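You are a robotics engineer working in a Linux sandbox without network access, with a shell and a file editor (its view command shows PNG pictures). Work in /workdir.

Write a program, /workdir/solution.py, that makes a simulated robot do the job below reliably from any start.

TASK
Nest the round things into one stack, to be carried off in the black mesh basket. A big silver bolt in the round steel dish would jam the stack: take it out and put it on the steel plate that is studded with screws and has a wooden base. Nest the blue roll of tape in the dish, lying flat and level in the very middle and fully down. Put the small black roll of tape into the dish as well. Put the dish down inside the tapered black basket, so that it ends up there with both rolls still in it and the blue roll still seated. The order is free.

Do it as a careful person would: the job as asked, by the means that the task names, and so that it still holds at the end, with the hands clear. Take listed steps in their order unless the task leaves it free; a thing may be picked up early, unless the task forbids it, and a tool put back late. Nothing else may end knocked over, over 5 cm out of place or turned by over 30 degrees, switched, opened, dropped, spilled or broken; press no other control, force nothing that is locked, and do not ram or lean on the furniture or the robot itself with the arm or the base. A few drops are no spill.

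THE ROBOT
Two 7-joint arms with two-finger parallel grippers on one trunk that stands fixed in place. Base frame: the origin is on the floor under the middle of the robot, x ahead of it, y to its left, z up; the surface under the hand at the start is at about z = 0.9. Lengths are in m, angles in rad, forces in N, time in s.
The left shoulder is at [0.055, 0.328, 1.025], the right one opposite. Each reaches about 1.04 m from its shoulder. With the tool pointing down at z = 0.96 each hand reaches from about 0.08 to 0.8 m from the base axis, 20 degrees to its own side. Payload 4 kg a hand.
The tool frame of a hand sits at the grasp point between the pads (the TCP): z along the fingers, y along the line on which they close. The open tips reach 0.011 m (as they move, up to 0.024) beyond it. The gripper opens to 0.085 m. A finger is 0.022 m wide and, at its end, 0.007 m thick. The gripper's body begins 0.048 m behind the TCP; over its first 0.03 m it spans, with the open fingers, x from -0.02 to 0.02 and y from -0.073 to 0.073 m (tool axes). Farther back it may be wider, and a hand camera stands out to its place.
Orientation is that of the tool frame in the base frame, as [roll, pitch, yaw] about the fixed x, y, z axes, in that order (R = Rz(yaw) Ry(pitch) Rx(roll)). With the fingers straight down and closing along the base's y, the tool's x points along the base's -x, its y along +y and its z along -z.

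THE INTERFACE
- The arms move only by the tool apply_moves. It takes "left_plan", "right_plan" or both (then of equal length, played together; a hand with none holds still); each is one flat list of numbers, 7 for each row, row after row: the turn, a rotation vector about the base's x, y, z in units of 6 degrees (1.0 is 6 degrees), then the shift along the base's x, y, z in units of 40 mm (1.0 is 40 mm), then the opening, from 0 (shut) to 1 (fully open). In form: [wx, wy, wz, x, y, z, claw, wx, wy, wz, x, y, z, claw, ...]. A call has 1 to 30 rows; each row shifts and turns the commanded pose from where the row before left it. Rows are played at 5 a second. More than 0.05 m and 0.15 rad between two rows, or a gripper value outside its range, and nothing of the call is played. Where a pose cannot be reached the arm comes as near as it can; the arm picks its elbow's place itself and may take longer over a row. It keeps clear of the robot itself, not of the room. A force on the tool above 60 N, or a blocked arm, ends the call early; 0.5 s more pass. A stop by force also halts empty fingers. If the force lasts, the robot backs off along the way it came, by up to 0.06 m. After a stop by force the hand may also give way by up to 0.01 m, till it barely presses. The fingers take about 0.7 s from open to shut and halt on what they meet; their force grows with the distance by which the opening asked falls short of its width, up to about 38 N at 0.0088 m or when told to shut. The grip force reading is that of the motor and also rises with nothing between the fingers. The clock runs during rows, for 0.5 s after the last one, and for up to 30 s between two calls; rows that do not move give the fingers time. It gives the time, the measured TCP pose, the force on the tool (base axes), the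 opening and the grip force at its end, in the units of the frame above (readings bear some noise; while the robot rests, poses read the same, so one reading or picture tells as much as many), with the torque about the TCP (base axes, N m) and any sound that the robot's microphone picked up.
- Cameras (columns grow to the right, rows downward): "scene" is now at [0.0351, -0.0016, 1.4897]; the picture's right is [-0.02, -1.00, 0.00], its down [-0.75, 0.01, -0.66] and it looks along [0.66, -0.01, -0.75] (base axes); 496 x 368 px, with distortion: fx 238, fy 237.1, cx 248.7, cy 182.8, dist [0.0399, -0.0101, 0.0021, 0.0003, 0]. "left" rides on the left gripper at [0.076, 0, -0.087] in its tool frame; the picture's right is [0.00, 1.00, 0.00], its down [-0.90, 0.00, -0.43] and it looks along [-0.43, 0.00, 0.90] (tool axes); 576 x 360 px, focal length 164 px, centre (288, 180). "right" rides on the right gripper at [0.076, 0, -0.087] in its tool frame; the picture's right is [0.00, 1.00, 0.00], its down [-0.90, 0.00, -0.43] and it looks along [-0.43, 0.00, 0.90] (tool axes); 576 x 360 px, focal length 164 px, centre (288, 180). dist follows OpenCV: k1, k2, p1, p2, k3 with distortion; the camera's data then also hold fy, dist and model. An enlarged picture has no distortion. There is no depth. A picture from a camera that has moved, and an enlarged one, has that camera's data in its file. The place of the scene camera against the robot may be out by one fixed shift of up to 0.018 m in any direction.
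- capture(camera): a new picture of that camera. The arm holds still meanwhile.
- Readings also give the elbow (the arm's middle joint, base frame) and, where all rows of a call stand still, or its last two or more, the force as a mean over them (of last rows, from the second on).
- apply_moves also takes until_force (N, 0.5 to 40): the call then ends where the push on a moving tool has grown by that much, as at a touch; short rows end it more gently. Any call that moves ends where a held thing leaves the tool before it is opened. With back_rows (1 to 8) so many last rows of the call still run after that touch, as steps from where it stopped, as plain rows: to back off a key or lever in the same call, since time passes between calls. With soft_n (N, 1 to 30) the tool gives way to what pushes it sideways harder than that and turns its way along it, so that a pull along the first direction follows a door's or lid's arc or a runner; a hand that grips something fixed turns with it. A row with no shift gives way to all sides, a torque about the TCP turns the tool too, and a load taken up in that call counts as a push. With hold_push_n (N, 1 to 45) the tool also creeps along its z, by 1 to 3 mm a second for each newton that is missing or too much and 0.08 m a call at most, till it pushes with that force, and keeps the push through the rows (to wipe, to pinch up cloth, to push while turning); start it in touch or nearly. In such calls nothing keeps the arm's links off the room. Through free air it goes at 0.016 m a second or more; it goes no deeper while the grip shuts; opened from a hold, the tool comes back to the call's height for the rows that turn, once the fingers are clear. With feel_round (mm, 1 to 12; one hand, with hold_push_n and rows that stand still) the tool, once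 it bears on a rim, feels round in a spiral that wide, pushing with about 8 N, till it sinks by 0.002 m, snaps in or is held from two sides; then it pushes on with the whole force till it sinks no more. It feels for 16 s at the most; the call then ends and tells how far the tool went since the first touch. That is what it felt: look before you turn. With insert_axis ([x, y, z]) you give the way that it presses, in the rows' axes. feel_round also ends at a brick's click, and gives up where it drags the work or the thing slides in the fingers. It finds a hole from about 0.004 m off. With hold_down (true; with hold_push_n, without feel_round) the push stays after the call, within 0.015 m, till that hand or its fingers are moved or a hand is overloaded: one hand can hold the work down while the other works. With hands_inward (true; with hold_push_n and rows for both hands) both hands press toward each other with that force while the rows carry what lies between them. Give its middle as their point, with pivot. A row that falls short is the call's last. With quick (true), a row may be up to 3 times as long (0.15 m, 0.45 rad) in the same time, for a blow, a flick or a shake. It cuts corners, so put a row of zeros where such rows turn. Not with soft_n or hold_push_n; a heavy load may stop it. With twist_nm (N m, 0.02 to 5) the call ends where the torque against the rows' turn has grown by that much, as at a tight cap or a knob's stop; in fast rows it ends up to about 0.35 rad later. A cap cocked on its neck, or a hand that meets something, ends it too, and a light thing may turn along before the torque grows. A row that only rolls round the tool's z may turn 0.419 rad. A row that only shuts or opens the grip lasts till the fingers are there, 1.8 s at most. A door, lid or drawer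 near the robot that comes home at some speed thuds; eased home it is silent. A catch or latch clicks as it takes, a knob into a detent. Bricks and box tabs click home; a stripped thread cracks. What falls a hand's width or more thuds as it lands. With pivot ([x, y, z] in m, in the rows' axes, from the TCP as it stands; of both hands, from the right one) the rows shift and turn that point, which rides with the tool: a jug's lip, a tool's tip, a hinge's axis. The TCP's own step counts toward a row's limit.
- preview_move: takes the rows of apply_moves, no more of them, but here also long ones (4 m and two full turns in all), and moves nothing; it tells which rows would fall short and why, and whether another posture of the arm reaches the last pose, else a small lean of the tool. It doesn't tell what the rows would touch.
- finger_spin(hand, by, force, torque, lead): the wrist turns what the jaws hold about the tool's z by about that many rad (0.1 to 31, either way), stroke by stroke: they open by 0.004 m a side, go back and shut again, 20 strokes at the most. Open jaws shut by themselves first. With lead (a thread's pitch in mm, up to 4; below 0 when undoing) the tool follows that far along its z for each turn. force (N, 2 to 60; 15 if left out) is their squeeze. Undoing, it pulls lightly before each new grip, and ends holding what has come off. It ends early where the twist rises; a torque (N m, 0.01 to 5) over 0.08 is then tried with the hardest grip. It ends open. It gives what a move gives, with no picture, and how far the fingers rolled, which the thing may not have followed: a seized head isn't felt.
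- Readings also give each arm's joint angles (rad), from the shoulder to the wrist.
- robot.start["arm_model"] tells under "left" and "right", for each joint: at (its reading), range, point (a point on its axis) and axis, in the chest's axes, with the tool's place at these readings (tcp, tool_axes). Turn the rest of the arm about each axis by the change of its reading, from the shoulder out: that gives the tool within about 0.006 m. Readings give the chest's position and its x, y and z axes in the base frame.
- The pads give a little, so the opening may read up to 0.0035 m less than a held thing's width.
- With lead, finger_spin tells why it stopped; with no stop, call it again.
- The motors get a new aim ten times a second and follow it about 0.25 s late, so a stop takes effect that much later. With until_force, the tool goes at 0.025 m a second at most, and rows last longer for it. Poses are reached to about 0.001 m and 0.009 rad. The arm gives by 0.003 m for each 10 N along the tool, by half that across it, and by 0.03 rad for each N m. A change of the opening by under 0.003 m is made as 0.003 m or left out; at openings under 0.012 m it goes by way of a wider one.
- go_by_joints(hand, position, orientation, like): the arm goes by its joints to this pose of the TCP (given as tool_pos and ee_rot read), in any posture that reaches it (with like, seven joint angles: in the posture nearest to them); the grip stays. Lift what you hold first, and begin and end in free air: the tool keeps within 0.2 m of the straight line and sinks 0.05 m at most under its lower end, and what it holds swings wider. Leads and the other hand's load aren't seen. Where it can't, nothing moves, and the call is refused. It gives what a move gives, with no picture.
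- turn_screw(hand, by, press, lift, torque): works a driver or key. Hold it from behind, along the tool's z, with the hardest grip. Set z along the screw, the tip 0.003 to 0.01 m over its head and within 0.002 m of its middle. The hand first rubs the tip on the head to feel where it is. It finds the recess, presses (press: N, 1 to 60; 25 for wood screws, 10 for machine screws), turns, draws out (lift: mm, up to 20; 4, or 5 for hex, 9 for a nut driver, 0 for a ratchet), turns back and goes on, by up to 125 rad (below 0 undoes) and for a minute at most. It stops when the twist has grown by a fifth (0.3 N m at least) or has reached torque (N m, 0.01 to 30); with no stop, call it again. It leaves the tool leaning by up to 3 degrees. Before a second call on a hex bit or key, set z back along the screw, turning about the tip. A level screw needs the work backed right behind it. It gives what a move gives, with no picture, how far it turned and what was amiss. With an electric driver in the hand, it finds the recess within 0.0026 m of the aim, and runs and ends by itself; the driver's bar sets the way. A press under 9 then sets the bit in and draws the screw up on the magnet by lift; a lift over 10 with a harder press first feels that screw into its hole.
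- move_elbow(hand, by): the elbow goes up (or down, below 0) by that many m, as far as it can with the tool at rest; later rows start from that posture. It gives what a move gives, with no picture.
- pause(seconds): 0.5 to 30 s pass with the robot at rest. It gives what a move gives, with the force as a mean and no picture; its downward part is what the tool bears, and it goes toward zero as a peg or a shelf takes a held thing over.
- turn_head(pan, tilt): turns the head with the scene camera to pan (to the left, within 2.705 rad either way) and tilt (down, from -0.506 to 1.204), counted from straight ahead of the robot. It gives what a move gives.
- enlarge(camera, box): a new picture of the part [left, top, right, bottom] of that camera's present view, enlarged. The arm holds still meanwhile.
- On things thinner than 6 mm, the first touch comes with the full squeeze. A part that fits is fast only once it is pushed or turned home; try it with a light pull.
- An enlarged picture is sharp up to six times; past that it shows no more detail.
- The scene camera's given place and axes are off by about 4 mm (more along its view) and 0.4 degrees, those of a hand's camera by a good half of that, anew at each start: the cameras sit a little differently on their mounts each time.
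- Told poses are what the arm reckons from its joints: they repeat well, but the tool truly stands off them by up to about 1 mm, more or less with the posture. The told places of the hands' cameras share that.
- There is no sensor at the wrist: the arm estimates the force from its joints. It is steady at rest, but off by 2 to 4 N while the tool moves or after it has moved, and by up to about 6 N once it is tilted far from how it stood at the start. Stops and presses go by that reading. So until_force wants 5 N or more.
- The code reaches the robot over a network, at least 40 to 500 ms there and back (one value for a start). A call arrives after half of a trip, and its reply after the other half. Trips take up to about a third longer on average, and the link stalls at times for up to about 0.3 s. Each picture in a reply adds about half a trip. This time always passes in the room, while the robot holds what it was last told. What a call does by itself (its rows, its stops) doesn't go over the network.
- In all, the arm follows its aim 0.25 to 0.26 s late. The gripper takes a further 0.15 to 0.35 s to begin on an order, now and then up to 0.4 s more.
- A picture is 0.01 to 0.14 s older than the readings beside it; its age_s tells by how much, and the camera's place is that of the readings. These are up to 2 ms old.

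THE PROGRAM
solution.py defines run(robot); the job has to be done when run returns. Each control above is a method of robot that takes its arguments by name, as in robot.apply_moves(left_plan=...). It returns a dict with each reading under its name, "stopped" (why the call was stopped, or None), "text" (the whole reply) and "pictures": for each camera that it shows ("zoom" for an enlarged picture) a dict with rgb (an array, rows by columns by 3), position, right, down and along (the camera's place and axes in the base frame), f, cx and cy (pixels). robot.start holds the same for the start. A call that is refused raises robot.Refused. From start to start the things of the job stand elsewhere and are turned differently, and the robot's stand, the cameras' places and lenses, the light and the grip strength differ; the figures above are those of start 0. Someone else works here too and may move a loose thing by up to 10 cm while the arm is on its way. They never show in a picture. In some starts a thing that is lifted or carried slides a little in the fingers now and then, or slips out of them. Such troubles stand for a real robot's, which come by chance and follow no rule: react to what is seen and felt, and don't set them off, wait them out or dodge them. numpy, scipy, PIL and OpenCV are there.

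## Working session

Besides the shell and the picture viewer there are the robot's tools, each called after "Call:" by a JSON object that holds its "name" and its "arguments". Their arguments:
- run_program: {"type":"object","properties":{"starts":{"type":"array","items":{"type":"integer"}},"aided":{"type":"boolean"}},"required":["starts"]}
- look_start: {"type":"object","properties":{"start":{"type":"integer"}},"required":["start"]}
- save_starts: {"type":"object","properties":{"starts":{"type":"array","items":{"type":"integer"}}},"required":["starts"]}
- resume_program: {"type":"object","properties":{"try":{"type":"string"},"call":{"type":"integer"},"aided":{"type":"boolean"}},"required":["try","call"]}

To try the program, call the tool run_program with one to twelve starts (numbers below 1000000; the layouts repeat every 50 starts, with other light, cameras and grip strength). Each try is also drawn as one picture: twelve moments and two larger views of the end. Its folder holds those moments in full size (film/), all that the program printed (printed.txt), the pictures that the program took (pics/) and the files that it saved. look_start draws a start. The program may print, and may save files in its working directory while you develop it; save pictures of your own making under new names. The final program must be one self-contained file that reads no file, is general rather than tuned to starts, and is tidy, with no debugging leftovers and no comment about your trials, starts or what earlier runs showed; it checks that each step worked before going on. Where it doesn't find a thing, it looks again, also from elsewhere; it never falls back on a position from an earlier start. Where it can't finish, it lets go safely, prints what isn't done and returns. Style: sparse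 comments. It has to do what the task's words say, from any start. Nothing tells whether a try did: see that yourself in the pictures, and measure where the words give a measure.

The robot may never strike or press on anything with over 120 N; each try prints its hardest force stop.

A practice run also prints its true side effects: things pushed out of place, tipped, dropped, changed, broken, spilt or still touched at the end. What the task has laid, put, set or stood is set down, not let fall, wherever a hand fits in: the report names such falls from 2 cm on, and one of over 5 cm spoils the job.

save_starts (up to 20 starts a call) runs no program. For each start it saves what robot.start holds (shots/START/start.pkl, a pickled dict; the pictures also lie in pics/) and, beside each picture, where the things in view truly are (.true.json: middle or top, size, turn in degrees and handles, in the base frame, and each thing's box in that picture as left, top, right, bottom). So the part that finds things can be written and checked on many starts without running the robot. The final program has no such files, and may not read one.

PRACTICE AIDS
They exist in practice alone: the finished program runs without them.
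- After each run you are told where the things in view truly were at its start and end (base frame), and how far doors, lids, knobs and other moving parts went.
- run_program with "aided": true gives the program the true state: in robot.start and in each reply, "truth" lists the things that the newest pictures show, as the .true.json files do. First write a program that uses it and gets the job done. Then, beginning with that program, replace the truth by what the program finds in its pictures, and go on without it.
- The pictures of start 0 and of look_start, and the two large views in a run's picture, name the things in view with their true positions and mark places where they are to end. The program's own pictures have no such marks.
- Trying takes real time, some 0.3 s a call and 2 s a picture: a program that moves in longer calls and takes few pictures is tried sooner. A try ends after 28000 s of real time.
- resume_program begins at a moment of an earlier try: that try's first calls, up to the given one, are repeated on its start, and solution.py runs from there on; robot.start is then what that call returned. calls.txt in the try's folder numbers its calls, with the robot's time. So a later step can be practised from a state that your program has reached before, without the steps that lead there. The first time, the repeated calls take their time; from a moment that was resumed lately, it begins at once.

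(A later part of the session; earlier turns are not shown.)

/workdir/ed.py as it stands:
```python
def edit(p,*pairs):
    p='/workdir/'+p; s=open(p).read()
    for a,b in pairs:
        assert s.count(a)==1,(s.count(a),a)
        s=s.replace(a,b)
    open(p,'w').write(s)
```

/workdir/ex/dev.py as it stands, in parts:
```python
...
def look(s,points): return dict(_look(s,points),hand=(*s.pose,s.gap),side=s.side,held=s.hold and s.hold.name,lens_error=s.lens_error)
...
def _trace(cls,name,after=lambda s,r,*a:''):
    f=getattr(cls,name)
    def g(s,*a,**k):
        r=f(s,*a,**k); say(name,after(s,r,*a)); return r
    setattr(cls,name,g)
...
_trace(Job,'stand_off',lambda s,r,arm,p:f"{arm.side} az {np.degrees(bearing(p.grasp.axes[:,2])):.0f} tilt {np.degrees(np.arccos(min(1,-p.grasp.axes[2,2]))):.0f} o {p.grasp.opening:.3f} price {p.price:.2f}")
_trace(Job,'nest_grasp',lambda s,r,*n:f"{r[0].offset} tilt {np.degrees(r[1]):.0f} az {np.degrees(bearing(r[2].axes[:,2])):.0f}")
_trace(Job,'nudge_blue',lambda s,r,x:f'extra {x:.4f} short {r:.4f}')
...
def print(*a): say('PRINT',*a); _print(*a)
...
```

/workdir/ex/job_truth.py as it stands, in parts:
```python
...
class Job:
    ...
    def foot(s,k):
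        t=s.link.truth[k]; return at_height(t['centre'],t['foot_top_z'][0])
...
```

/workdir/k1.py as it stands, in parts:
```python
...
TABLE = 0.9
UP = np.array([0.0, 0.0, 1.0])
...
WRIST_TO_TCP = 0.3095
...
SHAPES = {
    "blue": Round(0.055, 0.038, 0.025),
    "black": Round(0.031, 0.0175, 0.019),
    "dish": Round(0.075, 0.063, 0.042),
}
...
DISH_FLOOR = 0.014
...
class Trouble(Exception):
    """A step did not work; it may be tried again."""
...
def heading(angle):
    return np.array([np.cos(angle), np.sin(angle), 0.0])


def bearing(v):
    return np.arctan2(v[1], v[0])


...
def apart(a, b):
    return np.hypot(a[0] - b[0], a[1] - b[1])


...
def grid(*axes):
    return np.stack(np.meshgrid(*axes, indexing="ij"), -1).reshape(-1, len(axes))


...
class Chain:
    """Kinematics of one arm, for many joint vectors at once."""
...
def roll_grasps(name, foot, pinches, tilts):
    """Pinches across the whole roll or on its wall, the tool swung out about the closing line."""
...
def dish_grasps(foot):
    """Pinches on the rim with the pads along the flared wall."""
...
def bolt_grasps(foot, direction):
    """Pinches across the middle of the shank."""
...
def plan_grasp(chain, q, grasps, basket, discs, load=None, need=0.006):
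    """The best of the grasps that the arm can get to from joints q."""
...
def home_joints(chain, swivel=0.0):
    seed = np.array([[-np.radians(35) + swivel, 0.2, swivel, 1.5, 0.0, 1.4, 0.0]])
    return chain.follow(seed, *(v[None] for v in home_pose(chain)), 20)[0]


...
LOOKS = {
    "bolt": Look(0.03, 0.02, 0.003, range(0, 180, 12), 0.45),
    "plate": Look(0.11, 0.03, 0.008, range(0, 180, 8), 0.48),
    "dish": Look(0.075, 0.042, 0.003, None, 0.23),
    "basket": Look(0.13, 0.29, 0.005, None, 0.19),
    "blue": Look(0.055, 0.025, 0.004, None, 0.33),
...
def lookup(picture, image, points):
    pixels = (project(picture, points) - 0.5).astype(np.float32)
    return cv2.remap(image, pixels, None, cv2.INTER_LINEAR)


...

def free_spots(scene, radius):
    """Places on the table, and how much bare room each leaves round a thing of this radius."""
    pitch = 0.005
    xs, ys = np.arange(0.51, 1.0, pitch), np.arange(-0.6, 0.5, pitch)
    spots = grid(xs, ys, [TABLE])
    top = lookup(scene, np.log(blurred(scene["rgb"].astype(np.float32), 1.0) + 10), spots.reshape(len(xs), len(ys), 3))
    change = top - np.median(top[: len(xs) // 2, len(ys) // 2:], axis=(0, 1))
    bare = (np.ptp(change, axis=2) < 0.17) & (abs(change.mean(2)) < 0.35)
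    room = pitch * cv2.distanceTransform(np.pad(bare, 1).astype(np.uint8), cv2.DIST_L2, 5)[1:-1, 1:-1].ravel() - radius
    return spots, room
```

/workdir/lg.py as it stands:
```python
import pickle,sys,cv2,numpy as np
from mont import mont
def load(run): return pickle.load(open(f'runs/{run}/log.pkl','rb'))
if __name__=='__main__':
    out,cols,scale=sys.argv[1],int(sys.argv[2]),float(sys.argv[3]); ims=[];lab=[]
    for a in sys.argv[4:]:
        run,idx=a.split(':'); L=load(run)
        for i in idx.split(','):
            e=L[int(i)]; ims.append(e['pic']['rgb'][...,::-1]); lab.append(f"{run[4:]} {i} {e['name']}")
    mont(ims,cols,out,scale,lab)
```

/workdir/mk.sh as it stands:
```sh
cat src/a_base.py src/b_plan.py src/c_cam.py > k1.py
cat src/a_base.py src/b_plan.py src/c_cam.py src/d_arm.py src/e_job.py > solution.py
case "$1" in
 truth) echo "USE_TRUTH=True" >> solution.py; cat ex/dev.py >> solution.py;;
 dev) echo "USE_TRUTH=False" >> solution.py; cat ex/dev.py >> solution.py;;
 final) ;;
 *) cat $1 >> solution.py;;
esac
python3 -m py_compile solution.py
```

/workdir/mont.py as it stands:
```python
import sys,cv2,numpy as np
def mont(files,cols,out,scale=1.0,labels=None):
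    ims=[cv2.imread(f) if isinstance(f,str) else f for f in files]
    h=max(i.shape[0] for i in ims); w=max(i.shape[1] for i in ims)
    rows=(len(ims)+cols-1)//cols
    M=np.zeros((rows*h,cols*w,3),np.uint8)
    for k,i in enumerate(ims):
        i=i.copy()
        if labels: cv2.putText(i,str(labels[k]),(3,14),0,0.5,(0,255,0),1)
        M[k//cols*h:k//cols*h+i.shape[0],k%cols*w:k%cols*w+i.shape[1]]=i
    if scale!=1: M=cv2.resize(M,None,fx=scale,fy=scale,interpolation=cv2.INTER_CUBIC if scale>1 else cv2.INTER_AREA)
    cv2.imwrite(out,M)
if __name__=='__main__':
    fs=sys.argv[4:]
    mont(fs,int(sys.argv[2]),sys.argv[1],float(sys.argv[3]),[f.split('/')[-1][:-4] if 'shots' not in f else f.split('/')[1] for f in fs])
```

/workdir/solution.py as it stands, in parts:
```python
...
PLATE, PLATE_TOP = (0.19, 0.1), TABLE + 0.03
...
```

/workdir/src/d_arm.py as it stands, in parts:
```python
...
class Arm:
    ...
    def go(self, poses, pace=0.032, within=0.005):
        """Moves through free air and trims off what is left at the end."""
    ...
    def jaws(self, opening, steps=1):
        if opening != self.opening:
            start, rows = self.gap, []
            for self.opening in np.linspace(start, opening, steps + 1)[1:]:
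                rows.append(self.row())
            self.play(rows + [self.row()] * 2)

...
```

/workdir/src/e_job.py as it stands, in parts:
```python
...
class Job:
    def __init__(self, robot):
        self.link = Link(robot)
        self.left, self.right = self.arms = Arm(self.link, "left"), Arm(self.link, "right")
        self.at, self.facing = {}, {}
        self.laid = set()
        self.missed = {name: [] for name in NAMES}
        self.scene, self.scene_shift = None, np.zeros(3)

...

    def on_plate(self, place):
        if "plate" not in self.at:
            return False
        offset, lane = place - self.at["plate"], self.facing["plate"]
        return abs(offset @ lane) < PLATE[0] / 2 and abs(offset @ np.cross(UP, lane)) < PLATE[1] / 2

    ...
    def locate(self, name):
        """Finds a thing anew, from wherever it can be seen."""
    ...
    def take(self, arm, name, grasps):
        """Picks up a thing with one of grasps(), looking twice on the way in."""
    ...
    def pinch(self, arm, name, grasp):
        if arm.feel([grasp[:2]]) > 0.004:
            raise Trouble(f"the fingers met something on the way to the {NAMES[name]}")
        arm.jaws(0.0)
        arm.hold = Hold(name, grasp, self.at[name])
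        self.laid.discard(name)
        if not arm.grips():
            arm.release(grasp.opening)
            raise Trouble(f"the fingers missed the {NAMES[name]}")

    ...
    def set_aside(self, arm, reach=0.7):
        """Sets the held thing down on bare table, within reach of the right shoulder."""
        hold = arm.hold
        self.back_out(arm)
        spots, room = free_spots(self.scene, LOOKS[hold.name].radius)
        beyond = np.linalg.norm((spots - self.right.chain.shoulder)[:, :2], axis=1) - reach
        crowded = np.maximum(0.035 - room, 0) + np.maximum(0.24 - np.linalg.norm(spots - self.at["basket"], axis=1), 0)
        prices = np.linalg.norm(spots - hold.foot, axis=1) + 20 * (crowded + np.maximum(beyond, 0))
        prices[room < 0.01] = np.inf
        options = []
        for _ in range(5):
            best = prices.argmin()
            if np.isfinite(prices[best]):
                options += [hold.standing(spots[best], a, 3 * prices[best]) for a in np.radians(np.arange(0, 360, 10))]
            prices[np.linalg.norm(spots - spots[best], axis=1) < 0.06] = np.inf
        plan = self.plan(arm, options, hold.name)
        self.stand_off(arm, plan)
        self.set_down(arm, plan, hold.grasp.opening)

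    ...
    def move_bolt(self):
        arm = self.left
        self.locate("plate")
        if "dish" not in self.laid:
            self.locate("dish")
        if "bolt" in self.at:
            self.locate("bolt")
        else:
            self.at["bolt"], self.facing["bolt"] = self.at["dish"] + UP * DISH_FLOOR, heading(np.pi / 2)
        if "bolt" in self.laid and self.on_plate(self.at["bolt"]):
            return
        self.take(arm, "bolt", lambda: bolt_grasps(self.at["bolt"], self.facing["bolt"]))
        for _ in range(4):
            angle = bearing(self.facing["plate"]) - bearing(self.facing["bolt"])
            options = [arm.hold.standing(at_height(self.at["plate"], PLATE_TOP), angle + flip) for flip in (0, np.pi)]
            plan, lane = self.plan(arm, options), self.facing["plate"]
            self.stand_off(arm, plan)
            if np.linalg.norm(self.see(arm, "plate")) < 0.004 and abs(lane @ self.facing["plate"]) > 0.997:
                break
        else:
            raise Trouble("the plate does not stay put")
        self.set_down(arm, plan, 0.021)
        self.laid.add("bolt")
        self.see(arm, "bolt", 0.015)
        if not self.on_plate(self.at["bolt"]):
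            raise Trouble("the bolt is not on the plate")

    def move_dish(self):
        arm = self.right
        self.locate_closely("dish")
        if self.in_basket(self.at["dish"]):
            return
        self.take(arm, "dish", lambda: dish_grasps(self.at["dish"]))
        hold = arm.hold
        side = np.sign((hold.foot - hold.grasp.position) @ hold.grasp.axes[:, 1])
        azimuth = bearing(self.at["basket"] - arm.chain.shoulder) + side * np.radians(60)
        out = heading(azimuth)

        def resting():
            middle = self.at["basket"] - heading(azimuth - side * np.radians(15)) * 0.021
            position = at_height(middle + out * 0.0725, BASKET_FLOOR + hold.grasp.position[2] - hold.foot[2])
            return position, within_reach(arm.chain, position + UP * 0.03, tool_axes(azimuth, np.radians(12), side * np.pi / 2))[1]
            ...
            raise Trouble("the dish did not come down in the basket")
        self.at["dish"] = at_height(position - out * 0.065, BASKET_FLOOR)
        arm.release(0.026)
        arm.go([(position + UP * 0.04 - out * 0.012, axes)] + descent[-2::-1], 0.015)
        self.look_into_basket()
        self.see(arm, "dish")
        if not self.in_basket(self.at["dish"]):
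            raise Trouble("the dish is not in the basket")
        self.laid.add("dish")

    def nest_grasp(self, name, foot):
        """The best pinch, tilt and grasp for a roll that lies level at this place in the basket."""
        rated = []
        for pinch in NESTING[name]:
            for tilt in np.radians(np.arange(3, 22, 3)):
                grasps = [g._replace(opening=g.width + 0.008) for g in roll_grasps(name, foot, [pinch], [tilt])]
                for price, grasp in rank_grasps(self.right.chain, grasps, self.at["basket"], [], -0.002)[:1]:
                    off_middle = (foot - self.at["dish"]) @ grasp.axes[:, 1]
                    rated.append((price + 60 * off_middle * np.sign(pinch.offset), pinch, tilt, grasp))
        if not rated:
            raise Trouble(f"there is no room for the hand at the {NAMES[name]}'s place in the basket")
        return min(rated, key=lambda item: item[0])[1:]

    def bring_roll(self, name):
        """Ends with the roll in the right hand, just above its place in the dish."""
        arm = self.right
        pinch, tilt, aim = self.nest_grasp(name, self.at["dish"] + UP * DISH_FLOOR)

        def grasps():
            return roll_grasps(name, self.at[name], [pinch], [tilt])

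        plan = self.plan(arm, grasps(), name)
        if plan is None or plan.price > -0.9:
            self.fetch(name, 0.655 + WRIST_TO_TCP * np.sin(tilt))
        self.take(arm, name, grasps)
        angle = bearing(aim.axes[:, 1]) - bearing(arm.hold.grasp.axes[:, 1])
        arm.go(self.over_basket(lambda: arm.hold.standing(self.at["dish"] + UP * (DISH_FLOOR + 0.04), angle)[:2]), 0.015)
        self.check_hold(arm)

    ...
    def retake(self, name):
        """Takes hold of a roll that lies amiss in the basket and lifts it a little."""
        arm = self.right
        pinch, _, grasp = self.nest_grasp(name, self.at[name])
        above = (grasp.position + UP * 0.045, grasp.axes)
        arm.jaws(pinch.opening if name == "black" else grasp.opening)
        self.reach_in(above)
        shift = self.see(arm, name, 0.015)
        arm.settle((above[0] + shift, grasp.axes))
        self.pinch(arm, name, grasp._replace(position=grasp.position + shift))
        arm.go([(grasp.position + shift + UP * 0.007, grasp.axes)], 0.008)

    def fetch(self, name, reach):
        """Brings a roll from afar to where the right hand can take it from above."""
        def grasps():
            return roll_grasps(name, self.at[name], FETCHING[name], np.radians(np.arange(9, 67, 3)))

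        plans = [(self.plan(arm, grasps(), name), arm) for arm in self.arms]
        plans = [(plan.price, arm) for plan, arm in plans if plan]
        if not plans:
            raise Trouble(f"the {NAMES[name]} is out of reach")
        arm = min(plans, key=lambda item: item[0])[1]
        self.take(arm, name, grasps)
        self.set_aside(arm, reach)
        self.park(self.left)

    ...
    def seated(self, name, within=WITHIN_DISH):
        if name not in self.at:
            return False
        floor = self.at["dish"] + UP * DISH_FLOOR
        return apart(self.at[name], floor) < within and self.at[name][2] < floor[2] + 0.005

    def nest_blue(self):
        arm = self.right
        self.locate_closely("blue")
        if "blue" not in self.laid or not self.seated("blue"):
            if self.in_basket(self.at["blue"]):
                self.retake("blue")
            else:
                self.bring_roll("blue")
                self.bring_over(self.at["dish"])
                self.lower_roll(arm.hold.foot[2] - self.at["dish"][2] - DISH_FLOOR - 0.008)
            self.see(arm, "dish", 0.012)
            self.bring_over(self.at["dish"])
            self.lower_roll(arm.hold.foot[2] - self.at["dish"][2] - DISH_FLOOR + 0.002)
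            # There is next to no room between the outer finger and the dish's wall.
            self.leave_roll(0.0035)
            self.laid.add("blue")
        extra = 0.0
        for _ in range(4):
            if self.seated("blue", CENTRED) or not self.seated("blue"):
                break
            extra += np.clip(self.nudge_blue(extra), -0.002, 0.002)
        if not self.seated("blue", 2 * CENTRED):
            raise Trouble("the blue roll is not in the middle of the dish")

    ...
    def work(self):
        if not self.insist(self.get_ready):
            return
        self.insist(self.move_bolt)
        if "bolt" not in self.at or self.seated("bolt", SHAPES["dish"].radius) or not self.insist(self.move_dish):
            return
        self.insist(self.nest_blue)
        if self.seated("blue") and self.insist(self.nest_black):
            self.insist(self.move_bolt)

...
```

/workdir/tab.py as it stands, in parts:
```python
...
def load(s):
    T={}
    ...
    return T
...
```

```bash
cd /workdir; python3 - <<'EOF'
from ed import edit
edit('src/c_cam.py',
('def free_spots(scene, radius):\n    """Places on the table, and how much bare room each leaves round a thing of this radius."""',
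 'def free_spots(scene, name, foot):\n    """Places on the table, and how much bare room each leaves round the thing that was taken up at foot."""\n    look = LOOKS[name]'),
('''    room = pitch * cv2.distanceTransform(np.pad(bare, 1).astype(np.uint8), cv2.DIST_L2, 5)[1:-1, 1:-1].ravel() - radius
    return spots, room
''','''    if foot[2] < TABLE + 0.002:
        for height in np.linspace(0, look.height, 4):
            rays = spots + (scene["position"] - spots) * height / (scene["position"][2] - TABLE) - foot
            bare |= np.hypot(*rays.T[:2]).reshape(bare.shape) < look.radius + 0.02
    room = cv2.distanceTransform(np.pad(bare, 1).astype(np.uint8), cv2.DIST_L2, 5)[1:-1, 1:-1].ravel()
    return spots, pitch * room - look.radius
'''))
edit('src/e_job.py',
('free_spots(self.scene, LOOKS[hold.name].radius)','free_spots(self.scene, hold.name, hold.foot)'),
('''        prices[room < 0.01] = np.inf
''','''        prices[(room < 0.01) | (arm is self.left) & (spots[:, 1] < self.at["basket"][1])] = np.inf
'''),
('''        self.take(arm, "bolt", lambda: bolt_grasps(self.at["bolt"], self.facing["bolt"]))
''','''
        def grasps():
            return bolt_grasps(self.at["bolt"], self.facing["bolt"])

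        if self.bolt_in_dish() and not self.plan(arm, grasps(), "dish"):
            self.fetch("dish", 0.74)
            self.at["bolt"] = self.at["dish"] + UP * DISH_FLOOR
        self.take(arm, "bolt", grasps)
'''),
('''        self.take(arm, "dish", lambda: dish_grasps(self.at["dish"]))
''','''        if not self.plan(arm, dish_grasps(self.at["dish"]), "dish"):
            self.fetch("dish", 0.74)
        self.take(arm, "dish", lambda: dish_grasps(self.at["dish"]))
'''),
('''    def nest_grasp(self, name, foot):
        """The best pinch, tilt and grasp for a roll that lies level at this place in the basket."""''',
'''    def nest_grasps(self, name, foot):
        """Pinches, tilts and grasps for a roll that lies level at this place in the basket, best first."""'''),
('''        return min(rated, key=lambda item: item[0])[1:]
''','''        return [item[1:] for item in sorted(rated, key=lambda item: item[0])]
'''),
('''        pinch, tilt, aim = self.nest_grasp(name, self.at["dish"] + UP * DISH_FLOOR)

        def grasps():
            return roll_grasps(name, self.at[name], [pinch], [tilt])

        plan = self.plan(arm, grasps(), name)
        if plan is None or plan.price > -0.9:
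            self.fetch(name, 0.655 + WRIST_TO_TCP * np.sin(tilt))
        self.take(arm, name, grasps)
''','''        ways = self.nest_grasps(name, self.at["dish"] + UP * DISH_FLOOR)
        pinch, tilt, aim = ways[0]

        def grasps():
            return roll_grasps(name, self.at[name], [pinch], [tilt])

        plan = self.plan(arm, grasps(), name)
        if plan is None or plan.price > -0.9:
            self.fetch(name, 0.655 + WRIST_TO_TCP * np.sin(tilt))
            for pinch, tilt, aim in ways:
                if self.plan(arm, grasps(), name):
                    break
        self.take(arm, name, grasps)
'''),
('pinch, _, grasp = self.nest_grasp(name, self.at[name])','pinch, _, grasp = self.nest_grasps(name, self.at[name])[0]'),
('''        """Brings a roll from afar to where the right hand can take it from above."""
        def grasps():
''','''        """Brings a round thing from afar to where the right hand can take it from above."""
        def grasps():
            if name == "dish":
                return dish_grasps(self.at[name])
'''),
('''        if "bolt" not in self.at or self.seated("bolt", SHAPES["dish"].radius) or not''','''        if self.bolt_in_dish() or not'''),
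('''    def on_plate(self, place):''','''    def bolt_in_dish(self):
        return "bolt" not in self.at or apart(self.at["bolt"], self.at["dish"]) < SHAPES["dish"].radius

    def on_plate(self, place):'''),
)
edit('ex/dev.py',("""_trace(Job,'nest_grasp',lambda s,r,*n:f"{r[0].offset} tilt {np.degrees(r[1]):.0f} az {np.degrees(bearing(r[2].axes[:,2])):.0f}")""","""_trace(Job,'nest_grasps',lambda s,r,*n:f"{r[0][0].offset} tilt {np.degrees(r[0][1]):.0f} az {np.degrees(bearing(r[0][2].axes[:,2])):.0f}")"""))
EOF
sh mk.sh dev
cat > t7.py <<'EOF'
from k1 import *
import pickle
from tab import load
np.set_printoptions(precision=3,suppress=True,linewidth=160)
st=pickle.load(open('shots/0/start.pkl','rb')); C={h:Chain(st,h) for h in('left','right')}
for dx,dy,bk in [(.73,.04,(.68,-.25)),(.78,.04,(.68,-.25)),(.75,-.03,(.68,-.25)),(.75,.21,(.68,-.15)),(.68,.24,(.63,-.1)),(.53,.04,(.63,-.25)),(.63,-.06,(.63,-.25)),(.72,.0,(.63,-.17))]:
    d=np.array([dx,dy,TABLE]); bk=np.array([*bk,TABLE]); o=[]
    for h,G in(('left',bolt_grasps(d+UP*DISH_FLOOR,heading(np.pi/2))),('right',dish_grasps(d)),('left',dish_grasps(d))):
        p=plan_grasp(C[h],home_joints(C[h]),list(G),bk,[]); o.append(p and round(p.price,2))
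    print(dx,dy,bk,o)
EOF
python3 t7.py
```

```text
0.73 0.04 [ 0.68 -0.25  0.9 ] [np.float64(-0.25), np.float64(-1.38), np.float64(-1.37)]
0.78 0.04 [ 0.68 -0.25  0.9 ] [np.float64(0.32), np.float64(-1.37), np.float64(-1.38)]
0.75 -0.03 [ 0.68 -0.25  0.9 ] [np.float64(0.2), np.float64(-1.38), np.float64(-1.38)]
0.75 0.21 [ 0.68 -0.15  0.9 ] [np.float64(-0.49), None, np.float64(-1.37)]
0.68 0.24 [ 0.63 -0.1   0.9 ] [np.float64(-1.21), np.float64(-1.05), np.float64(-1.37)]
0.53 0.04 [ 0.63 -0.25  0.9 ] [np.float64(-1.25), np.float64(-1.38), np.float64(-1.37)]
0.63 -0.06 [ 0.63 -0.25  0.9 ] [np.float64(-0.71), np.float64(-1.38), np.float64(-1.37)]
0.72 0.0 [ 0.63 -0.17  0.9 ] [np.float64(-0.1), np.float64(-1.25), np.float64(-1.37)]
```

```bash
cd /workdir; python3 - <<'EOF'
from ed import edit
edit('src/e_job.py',('''
        def grasps():
            return bolt_grasps(self.at["bolt"], self.facing["bolt"])

        if self.bolt_in_dish() and not self.plan(arm, grasps(), "dish"):
            self.fetch("dish", 0.74)
            self.at["bolt"] = self.at["dish"] + UP * DISH_FLOOR
        self.take(arm, "bolt", grasps)
''','''        self.take(arm, "bolt", lambda: bolt_grasps(self.at["bolt"], self.facing["bolt"]))
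'''))
EOF
(echo "USE_TRUTH=False"; cat ex/dev.py; cat <<'EOF'

# test hooks: lose the bolt on the way twice, and fetch the dish once
FL={'bolt':0,'dish':0}
_so=Job.stand_off
def so(s,arm,plan):
    if arm.hold and arm.hold.name=='bolt' and FL['bolt']<2:
        FL['bolt']+=1
        arm.go(plan.route[:2 if FL['bolt']==1 else 4]); arm.jaws(0.03); arm.jaws(0.0)
        raise Trouble('test drop')
    return _so(s,arm,plan)
Job.stand_off=so
_md=Job.move_dish
def md(s):
    if not FL['dish']:
        FL['dish']=1; s.locate('dish'); s.fetch('dish',0.62)
    _md(s)
Job.move_dish=md
Job.nest_blue=lambda s:None
EOF
) > ex/t_force.py; sh mk.sh ex/t_force.py
```

```text
(no output)
```

Call:
{"name": "run_program", "arguments": {"starts": [12,13], "aided": true}}

```text
start 12: the program ran to its end; ended at 292 s after 128 calls; force stops 0; side effects: screw ph2 spare was pushed out of place; bolt was dropped, not set down; ten millimetre bolt was let fall 7 cm into its place; picture: runs/020_start12/film.png
truly, at the start (base frame, m): ten millimetre bolt middle [0.63, 0.04, 0.923], turned 90.0 degrees; steel test plate middle [0.198, -0.003, 0.916], turned -90.0 degrees; masking tape middle [0.8, 0.236, 0.912], turned -8.0 degrees; steel parts dish middle [0.63, 0.04, 0.921], turned 90.0 degrees; insulating tape middle [0.811, -0.167, 0.909], turned 166.0 degrees; waste paper basket middle [0.616, -0.32, 1.045], turned 173.0 degrees; gauge spindle middle [0.34, 0.359, 0.937], turned to 0.0 degrees (shut 0.0, open 122.0); red peak hand middle [0.334, 0.352, 0.932], turned to 0.0 degrees (shut 0.0, open 124.0); torque gauge middle [0.34, 0.36, 0.915], turned 90.0 degrees; purple case lid middle [0.333, -0.328, 0.909], turned to 190.6 degrees (shut 0.0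, open 191.0); extension bar middle [0.273, -0.245, 0.932], turned -90.0 degrees; screwdriver set case middle [0.335, -0.226, 0.919], turned 90.0 degrees; seven millimetre socket middle [0.298, -0.217, 0.923], turned 79.0 degrees; hex bit middle [0.426, -0.189, 0.925], turned 90.0 degrees; eight millimetre socket middle [0.298, -0.201, 0.923], turned 116.0 degrees; six millimetre socket middle [0.272, -0.217, 0.923], turned 92.0 degrees
truly, at the end (base frame, m): ten millimetre bolt middle [0.2, -0.01, 0.939], turned 91.0 degrees; steel test plate middle [0.198, -0.003, 0.916], turned -90.0 degrees; masking tape middle [0.8, 0.236, 0.912], turned -8.0 degrees; steel parts dish middle [0.665, -0.359, 0.925], turned -47.0 degrees; insulating tape middle [0.811, -0.167, 0.909], turned 166.0 degrees; waste paper basket middle [0.672, -0.358, 1.045], turned 174.0 degrees; box cover plate middle [0.3, -0.6, 0.941], turned 90.0 degrees; front cover screw middle [0.328, -0.648, 0.941], turned 90.0 degrees; die-cast box middle [0.3, -0.6, 0.92], turned 90.0 degrees; sheared bolt head middle [0.47, 0.465, 0.905], turned 105.0 degrees; gauge spindle middle [0.34, 0.359, 0.937], turned to 0.0 degrees (shut 0.0, open 122.0); red peak hand middle [0.334, 0.352, 0.932], turned to 0.0 degrees (shut 0.0, open 124.0); torque gauge middle [0.34, 0.36, 0.915], turned 90.0 degrees; ten millimetre nut middle [0.55, 0.465, 0.904], turned 90.0 degrees; ten millimetre washer middle [0.58, 0.515, 0.901], turned 115.0 degrees; purple case lid middle [0.333, -0.328, 0.909], turned to 190.6 degrees (shut 0.0, open 191.0)
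truly, parts that move: gauge spindle turns from 0 (shut) to 122 (open) degrees: 0 at the start, 0 to 0 on the way, 0 at the end; red peak hand turns from 0 (shut) to 124 (open) degrees: 0 at the start, 0 to 0 on the way, 0 at the end; purple case lid turns from 0 (shut) to 191 (open) degrees: 190.6 at the start, 190.6 to 190.6 on the way, 190.6 at the end; ratchet collar turns from -24 (shut) to 24 (open) degrees: -0 at the start, -0 to -0 on the way, -0 at the end; clear bit cover turns from 0 (shut) to 200 (open) degrees: 200 at the start, 200 to 200 on the way, 200 at the end
Setback: test drop
Setback: test drop
Not done: the blue roll is not seated in the middle of the dish
Not done: the black roll is not in the dish

start 13: the program ran to its end; ended at 521 s after 223 calls; force stops 0; side effects: bolt was dropped, not set down; ten millimetre bolt was let fall 6 cm into its place; picture: runs/020_start13/film.png
truly, at the start (base frame, m): ten millimetre bolt middle [0.68, 0.04, 0.923], turned 90.0 degrees; steel test plate middle [0.351, 0.162, 0.916], turned 7.0 degrees; masking tape middle [0.841, 0.254, 0.912], turned -101.0 degrees; steel parts dish middle [0.68, 0.04, 0.921], turned 90.0 degrees; insulating tape middle [0.838, -0.03, 0.909], turned 80.0 degrees; waste paper basket middle [0.695, -0.341, 1.045], turned -178.0 degrees; gauge spindle middle [0.39, 0.359, 0.937], turned to 0.0 degrees (shut 0.0, open 122.0); red peak hand middle [0.384, 0.352, 0.932], turned to 0.0 degrees (shut 0.0, open 124.0); torque gauge middle [0.39, 0.36, 0.915], turned 90.0 degrees; purple case lid middle [0.383, -0.328, 0.909], turned to 190.6 degrees (shut 0.0, open 191.0); extension bar middle [0.323, -0.245, 0.932], turned -90.0 degrees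; seven millimetre socket middle [0.348, -0.217, 0.923], turned 79.0 degrees; six millimetre socket middle [0.322, -0.217, 0.923], turned 92.0 degrees; big hex bolt middle [0.407, 0.196, 0.928], turned 7.0 degrees; screwdriver set case middle [0.385, -0.226, 0.919], turned 90.0 degrees; eight millimetre socket middle [0.348, -0.201, 0.923], turned 116.0 degrees
truly, at the end (base frame, m): ten millimetre bolt middle [0.369, 0.122, 0.936], turned 144.0 degrees; steel test plate middle [0.351, 0.162, 0.916], turned 8.0 degrees; masking tape middle [0.841, 0.254, 0.912], turned -101.0 degrees; steel parts dish middle [0.687, -0.349, 0.925], turned -36.0 degrees; insulating tape middle [0.838, -0.03, 0.909], turned 80.0 degrees; waste paper basket middle [0.693, -0.345, 1.045], turned -178.0 degrees; box cover plate middle [0.35, -0.6, 0.941], turned 90.0 degrees; front cover screw middle [0.378, -0.648, 0.941], turned 90.0 degrees; die-cast box middle [0.35, -0.6, 0.92], turned 90.0 degrees; gauge spindle middle [0.39, 0.359, 0.937], turned to 0.0 degrees (shut 0.0, open 122.0); red peak hand middle [0.384, 0.352, 0.932], turned to 0.0 degrees (shut 0.0, open 124.0); sheared bolt head middle [0.52, 0.465, 0.905], turned 105.0 degrees; torque gauge middle [0.39, 0.36, 0.915], turned 90.0 degrees; ratchet screwdriver middle [0.223, -0.419, 0.916], turned -3.0 degrees; purple case lid middle [0.383, -0.328, 0.909], turned to 190.6 degrees (shut 0.0, open 191.0); ratchet collar middle [0.227, -0.358, 0.917], turned to -0.0 degrees (shut -24.0, open 24.0)
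truly, parts that move: gauge spindle turns from 0 (shut) to 122 (open) degrees: 0 at the start, 0 to 0 on the way, 0 at the end; red peak hand turns from 0 (shut) to 124 (open) degrees: 0 at the start, 0 to 0 on the way, 0 at the end; purple case lid turns from 0 (shut) to 191 (open) degrees: 190.6 at the start, 190.6 to 190.6 on the way, 190.6 at the end; magnetic bit holder turns from 0 (shut) to 360 (open) degrees: -0 at the start, -0 to -0 on the way, -0 at the end; ratchet collar turns from -24 (shut) to 24 (open) degrees: -0 at the start, -0 to -0 on the way, -0 at the end; clear bit cover turns from 0 (shut) to 200 (open) degrees: 200 at the start, 200 to 200 on the way, 200 at the end
Setback: test drop
Setback: the left arm was stopped: stopped in row 6 (left hand): the held thing left the tool; the commanded pose is now the measured one
Setback: test drop
Setback: the left arm was stopped: stopped in row 4 (left hand): the held thing left the tool; the commanded pose is now the measured one
Setback: the left arm was stopped: stopped in row 4 (left hand): the held thing left the tool; the commanded pose is now the measured one
Setback: the left arm was stopped: stopped in row 5 (left hand): the held thing left the tool; the commanded pose is now the measured one
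Setback: the left arm was stopped: stopped in row 5 (left hand): the held thing left the tool; the commanded pose is now the measured one
Setback: the left arm was stopped: stopped in row 4 (left hand): the held thing left the tool; the commanded pose is now the measured one
Not done: the blue roll is not seated in the middle of the dish
Not done: the black roll is not in the dish
 120.1 STOP stopped in row 6 (left hand): the held thing left the tool; the commanded p [0.5148, 0.1056, 0.9715] [0.366, -0.5504, 1.1208]
 215.0 STOP stopped in row 4 (left hand): the held thing left the tool; the commanded p [0.3534, 0.1242, 0.9785] [0.3659, -0.5504, 1.1208]
 256.7 STOP stopped in row 4 (left hand): the held thing left the tool; the commanded p [0.3637, 0.1252, 0.976] [0.366, -0.5504, 1.1207]
 298.1 STOP stopped in row 5 (left hand): the held thing left the tool; the commanded p [0.3629, 0.1254, 0.9809] [0.366, -0.5504, 1.1207]
 340.6 STOP stopped in row 5 (left hand): the held thing left the tool; the commanded p [0.3655, 0.1257, 0.9818] [0.3659, -0.5504, 1.1208]
 383.0 STOP stopped in row 4 (left hand): the held thing left the tool; the commanded p [0.3648, 0.1256, 0.9759] [0.3659, -0.5504, 1.1208]
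```

```bash
cd /workdir; grep -vE "basket S|plate S|dish S|check_hold" runs/020_start12/trace.txt | cut -c1-125 | sed -n '6,44p'; echo; grep -vE "basket S|plate S|dish S|check_hold" runs/020_start13/trace.txt | cut -c1-125 | sed -n '12,52p'
```

```text
  49.4 find 15 bolt H [0.6316 0.0454 0.914 ] 0.76 | err [1.6 5.4 0. ] 0
  52.7 find 16 bolt H [0.6316 0.0459 0.914 ] 0.67 | err [1.6 5.9 0. ] 0
  56.0 feel left short 0.0000 F [-2.2 -0.3  0.6] o 0.0304
  57.9 pinch bolt o 0.0099 42.2
  66.4 ['heard: thud']
  68.3 PRINT Setback: test drop
  89.0 find 26 bolt H [0.413  0.0202 0.9   ] 0.73 | err [3.  4.2 1. ] 60
  94.9 stand_off left az 0 tilt 0 o 0.030 price -1.25
  94.9 find 27 bolt H [0.4138 0.0224 0.9   ] 0.71 | err [3.8 6.4 1. ] 60
  98.0 find 28 bolt H [0.4138 0.0222 0.9   ] 0.67 | err [3.8 6.2 1. ] 60
 101.2 feel left short 0.0002 F [-2.8 -0.7  0. ] o 0.03
 103.2 pinch bolt o 0.0099 41.3
 114.1 PRINT Setback: test drop
 135.4 find 38 bolt H [0.1953 0.0488 0.93  ] 0.65 | err [-0.7  3.8  0. ] 0
 140.4 stand_off left az 0 tilt 0 o 0.030 price -1.10
 140.4 find 39 bolt H [0.1957 0.0493 0.93  ] 0.73 | err [-0.3  4.3  0. ] 0
 145.2 find 40 bolt H [0.1951 0.0506 0.93  ] 0.71 | err [-0.9  5.6  0. ] 0
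 148.7 feel left short 0.0002 F [-2.1 -0.1 -1.7] o 0.03
 150.6 pinch bolt o 0.0095 41.5
 156.4 stand_off left az 0 tilt 0 o 0.010 price -1.29
 156.4 find 41 plate H [ 0.1989 -0.0026  0.9   ] 0.61 | err [0.9 0.4 0. ] 0
 164.3 feel left short 0.0020 F [-0.8 -1.   5.7] o 0.0095
 170.4 find 42 bolt H [ 0.2014 -0.0046  0.93  ] 0.57 | err [1.4 5.4 0. ] 0
 190.8 stand_off right az 0 tilt 18 o 0.028 price -1.38
 190.8 find 47 dish H [0.6311 0.0409 0.8996] 0.51 | err [ 1.1  0.9 -0.4] 0
 194.0 find 48 dish H [0.631  0.0409 0.899 ] 0.45 | err [ 1.   0.9 -1. ] 0
 197.2 feel right short -0.0004 F [-1.6  1.2 -1.9] o 0.0277
 199.2 pinch dish o 0.0027 37.0
 208.2 stand_off right az -20 tilt 18 o 0.005 price -1.04
 215.2 STOP stopped in row 9 (right hand): the force on the tool changed by as much as  [0.3764, 0.5459, 1.12] [0.5452, -0.04
 215.2 feel right short 0.0089 F [-2.2 -0.5 -0.7] o 0.0027
 238.5 stand_off right az -8 tilt 18 o 0.028 price -1.38
 238.5 find 53 dish H [ 0.617  -0.0703  0.8996] 0.55 | err [ 1.   0.7 -0.4] 0
 241.6 find 54 dish H [ 0.6172 -0.07    0.8989] 0.46 | err [ 1.2  1.  -1.1] 0
 244.8 feel right short -0.0002 F [-1.2 -0.7  0.4] o 0.0281
 246.6 pinch dish o 0.0053 40.2
 256.2 find 55 basket H [ 0.6773 -0.3509  0.9   ] 0.24 | err [3.3 1.1 0. ] 0
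 269.5 feel right short 0.0124 F [-4.8 -2.3 18.3] o 0.0137
 285.6 find 56 basket H [ 0.6719 -0.3579  0.9   ] 0.42 | err [-0.1  0.1  0. ] 0

 105.7 stand_off left az 0 tilt 0 o 0.030 price -1.30
 105.7 find 26 bolt H [0.5158 0.1036 0.9   ] 0.61 | err [-4.2  3.6  0. ] 0
 111.7 find 27 bolt H [0.515  0.1041 0.9   ] 0.54 | err [-5.   4.1  0. ] 0
 115.9 feel left short -0.0003 F [-2.   1.  -0.8] o 0.0301
 118.1 pinch bolt o 0.0096 44.4
 120.1 STOP stopped in row 6 (left hand): the held thing left the tool; the commanded p [0.5148, 0.1056, 0.9715] [0.366, -0.5
 120.1 PRINT Setback: the left arm was stopped: stopped in row 6 (left hand): the held thing left the tool; the commanded pos
 143.7 find 37 bolt H [0.5177 0.1064 0.9   ] 0.73 | err [-2.3  3.4  0. ] 0
 149.8 stand_off left az 0 tilt 0 o 0.030 price -1.30
 149.8 find 38 bolt H [0.5161 0.1077 0.9   ] 0.62 | err [-3.9  4.7  0. ] 0
 155.8 find 39 bolt H [0.5159 0.1072 0.9   ] 0.53 | err [-4.1  4.2  0. ] 0
 159.8 feel left short 0.0006 F [-1.5 -0.1  0.1] o 0.0301
 162.1 pinch bolt o 0.0096 44.5
 173.2 PRINT Setback: test drop
 196.8 find 49 bolt H [0.3524 0.1244 0.93  ] 0.72 | err [0.4 4.4 2. ] 13
 203.2 stand_off left az 0 tilt 0 o 0.030 price -1.27
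 203.2 find 50 bolt H [0.3532 0.1255 0.93  ] 0.59 | err [1.2 5.5 2. ] 13
 207.1 find 51 bolt H [0.3532 0.1257 0.93  ] 0.62 | err [1.2 5.7 2. ] 13
 211.3 feel left short 0.0013 F [-2.5  1.   3.2] o 0.0301
 213.4 pinch bolt o 0.0088 43.7
 215.0 STOP stopped in row 4 (left hand): the held thing left the tool; the commanded p [0.3534, 0.1242, 0.9785] [0.3659, -0.
 215.0 PRINT Setback: the left arm was stopped: stopped in row 4 (left hand): the held thing left the tool; the commanded pos
 237.9 find 61 bolt H [0.3631 0.1252 0.93  ] 0.68 | err [-0.9  4.2  5. ] 96
 244.6 stand_off left az 0 tilt 0 o 0.030 price -1.27
 244.6 find 62 bolt H [0.3644 0.1262 0.93  ] 0.69 | err [0.4 5.2 5. ] 96
 248.6 find 63 bolt H [0.3636 0.1262 0.93  ] 0.69 | err [-0.4  5.2  5. ] 96
 252.6 feel left short 0.0014 F [-1.4  0.7  3. ] o 0.0301
 255.0 pinch bolt o 0.0088 43.6
 256.7 STOP stopped in row 4 (left hand): the held thing left the tool; the commanded p [0.3637, 0.1252, 0.976] [0.366, -0.55
 256.7 PRINT Setback: the left arm was stopped: stopped in row 4 (left hand): the held thing left the tool; the commanded pos
 279.4 find 73 bolt H [0.3646 0.1242 0.93  ] 0.67 | err [0.6 4.2 6. ] 132
 285.9 stand_off left az 0 tilt 0 o 0.030 price -1.27
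 285.9 find 74 bolt H [0.3644 0.1255 0.93  ] 0.72 | err [0.4 5.5 6. ] 132
 289.9 find 75 bolt H [0.3646 0.1253 0.93  ] 0.69 | err [0.6 5.3 6. ] 132
 294.1 feel left short 0.0013 F [ 0.2 -0.1  1.8] o 0.0301
 296.3 pinch bolt o 0.0088 43.2
 298.1 STOP stopped in row 5 (left hand): the held thing left the tool; the commanded p [0.3629, 0.1254, 0.9809] [0.366, -0.5
 298.1 PRINT Setback: the left arm was stopped: stopped in row 5 (left hand): the held thing left the tool; the commanded pos
 320.9 find 85 bolt H [0.3663 0.1251 0.93  ] 0.62 | err [-0.7  5.1  3. ] 48
 326.8 stand_off left az 0 tilt 0 o 0.030 price -1.30
 326.8 find 86 bolt H [0.3656 0.126  0.93  ] 0.67 | err [-1.4  6.   3. ] 48
```

```bash
cd /workdir; ls runs/020_start12 runs/020_start12/pics | head -20; python3 - <<'EOF'
import json,glob,collections
D=collections.defaultdict(list)
for s in range(40):
    seen={}
    for f in glob.glob(f'shots/{s}/pics/*.true.json'):
        J=json.load(open(f)); J=J if isinstance(J,list) else J.get('things',J)
        for t in J: seen[t['name']]=t
    d=seen['steel parts dish']['centre']
    for n,t in seen.items():
        c=t.get('centre') or t.get('top')
        D[n].append((round(c[0]-d[0]+.63,3),round(c[1]-d[1]+.09,3),c[2],t.get('size')))
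for n,v in D.items():
    xs=[a[0] for a in v]; ys=[a[1] for a in v]
    if max(xs)>.4 or 'spare' in n: print(n,len(v),min(xs),max(xs),min(ys),max(ys),v[0][2:])
EOF
```

```text
runs/020_start12:
calls.txt
film
film.png
log.pkl
pics
printed.txt
solution.py
trace.txt

runs/020_start12/pics:
000_left.json
000_left.png
000_right.json
000_right.png
000_scene.json
000_scene.png
004_zoom.json
004_zoom.png
008_zoom.json
ten millimetre bolt 40 0.63 0.63 0.09 0.09 (0.923, [0.058, 0.02, 0.017])
steel test plate 40 0.198 0.438 0.037 0.244 (0.916, [0.22, 0.13, 0.033])
masking tape 40 0.651 0.853 0.026 0.388 (0.912, [0.112, 0.112, 0.025])
steel parts dish 40 0.63 0.63 0.09 0.09 (0.921, [0.15, 0.146, 0.042])
insulating tape 40 0.76 0.868 -0.226 0.177 (0.909, [0.062, 0.062, 0.019])
waste paper basket 40 0.598 0.645 -0.345 -0.149 (1.045, [0.26, 0.26, 0.29])
hex socket screw 9 0.237 0.462 0.137 0.232 (0.928, [0.01, 0.01, 0.013])
star screw 8 0.224 0.435 0.182 0.274 (0.928, [0.01, 0.01, 0.013])
big hex bolt 10 0.217 0.45 0.154 0.265 (0.928, [0.015, 0.013, 0.015])
slotted screw 7 0.253 0.409 0.164 0.27 (0.928, [0.01, 0.01, 0.013])
middle hex bolt 5 0.236 0.414 0.193 0.236 (0.928, [0.011, 0.01, 0.013])
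hex bit 9 0.426 0.426 -0.139 -0.139 (0.925, [0.007, 0.007, 0.025])
cross-head screw 5 0.275 0.459 0.126 0.215 (0.928, [0.01, 0.01, 0.013])
ribbed cross-head screw 7 0.262 0.462 0.156 0.266 (0.928, [0.01, 0.01, 0.013])
```

```bash
cd /workdir; cat > t8.py <<'EOF'
from k1 import *
from lg import load
from mont import mont
import sys
def top(pic,x0=.38,x1=.95,y0=-.6,y1=.6,p=.001):
    xs=np.arange(x1,x0,-p); ys=np.arange(y1,y0,-p)
    im=np.ascontiguousarray(lookup(pic,pic['rgb'],grid(xs,ys,[TABLE]).reshape(len(xs),len(ys),3))[...,::-1])
    for x in np.arange(.4,x1,.1): cv2.putText(im,f'{x:.1f}',(2,int((x1-x)/p)),0,.4,(0,255,0))
    for y in np.arange(-.5,y1,.1): cv2.putText(im,f'{y:.1f}',(int((y1-y)/p)-10,12),0,.4,(0,255,0))
    return im
if __name__=='__main__':
    L=load('020_start12')
    a=[e for e in L if e['name']=='dish' and 'hand' in e['pic']]
    ims=[top(L[i]['pic'],.38,.8,-.25,.25,.0008) for i in (47,53)]
    b=[e for e in L if e['name']=='dish' and 'hand' not in e['pic']]
    ims+=[top(b[1]['pic'],.38,.8,-.25,.25,.0008),top(b[-1]['pic'],.38,.8,-.25,.25,.0008)]
    mont(ims,2,'v/a.png',1,['47','53','scene first','scene last'])
EOF
python3 t8.py
```

```text
(no output)
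```

View /workdir/v/a.png

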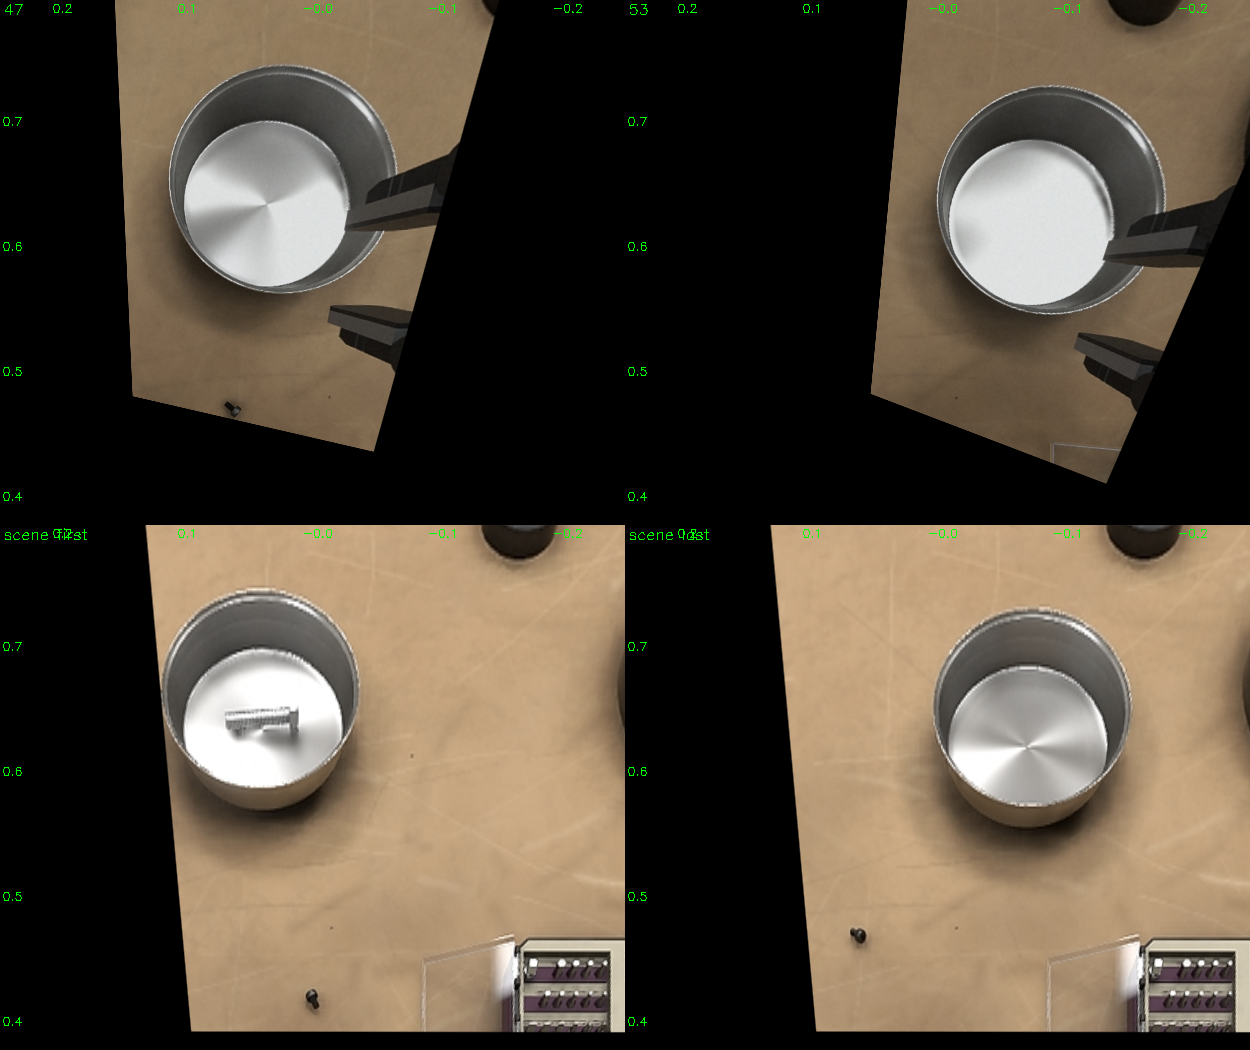

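```bash
cd /workdir; python3 - <<'EOF'
from ed import edit
edit('src/e_job.py',
('        self.laid = set()\n',''),
('        self.laid.discard(name)\n',''),
('        self.laid.add("bolt")\n',''),
('        self.laid.add("dish")\n',''),
('            self.laid.add("blue")\n',''),
('if "blue" not in self.laid or not self.seated("blue"):','if not self.seated("blue"):'),
('if "dish" not in self.laid:','if self.bolt_in_dish():'),
('if "bolt" in self.laid and self.on_plate(self.at["bolt"]):','if self.on_plate(self.at["bolt"], 0.01):'),
('''    def on_plate(self, place):''','''    def on_plate(self, place, margin=0.0):'''),
('''        return abs(offset @ lane) < PLATE[0] / 2 and abs(offset @ np.cross(UP, lane)) < PLATE[1] / 2''',
 '''        return np.all(np.abs([offset @ lane, offset @ np.cross(UP, lane)]) < np.divide(PLATE, 2) - margin)'''),
)
EOF
sh mk.sh dev; grep -n laid solution.py
```

```text
(no output)
```

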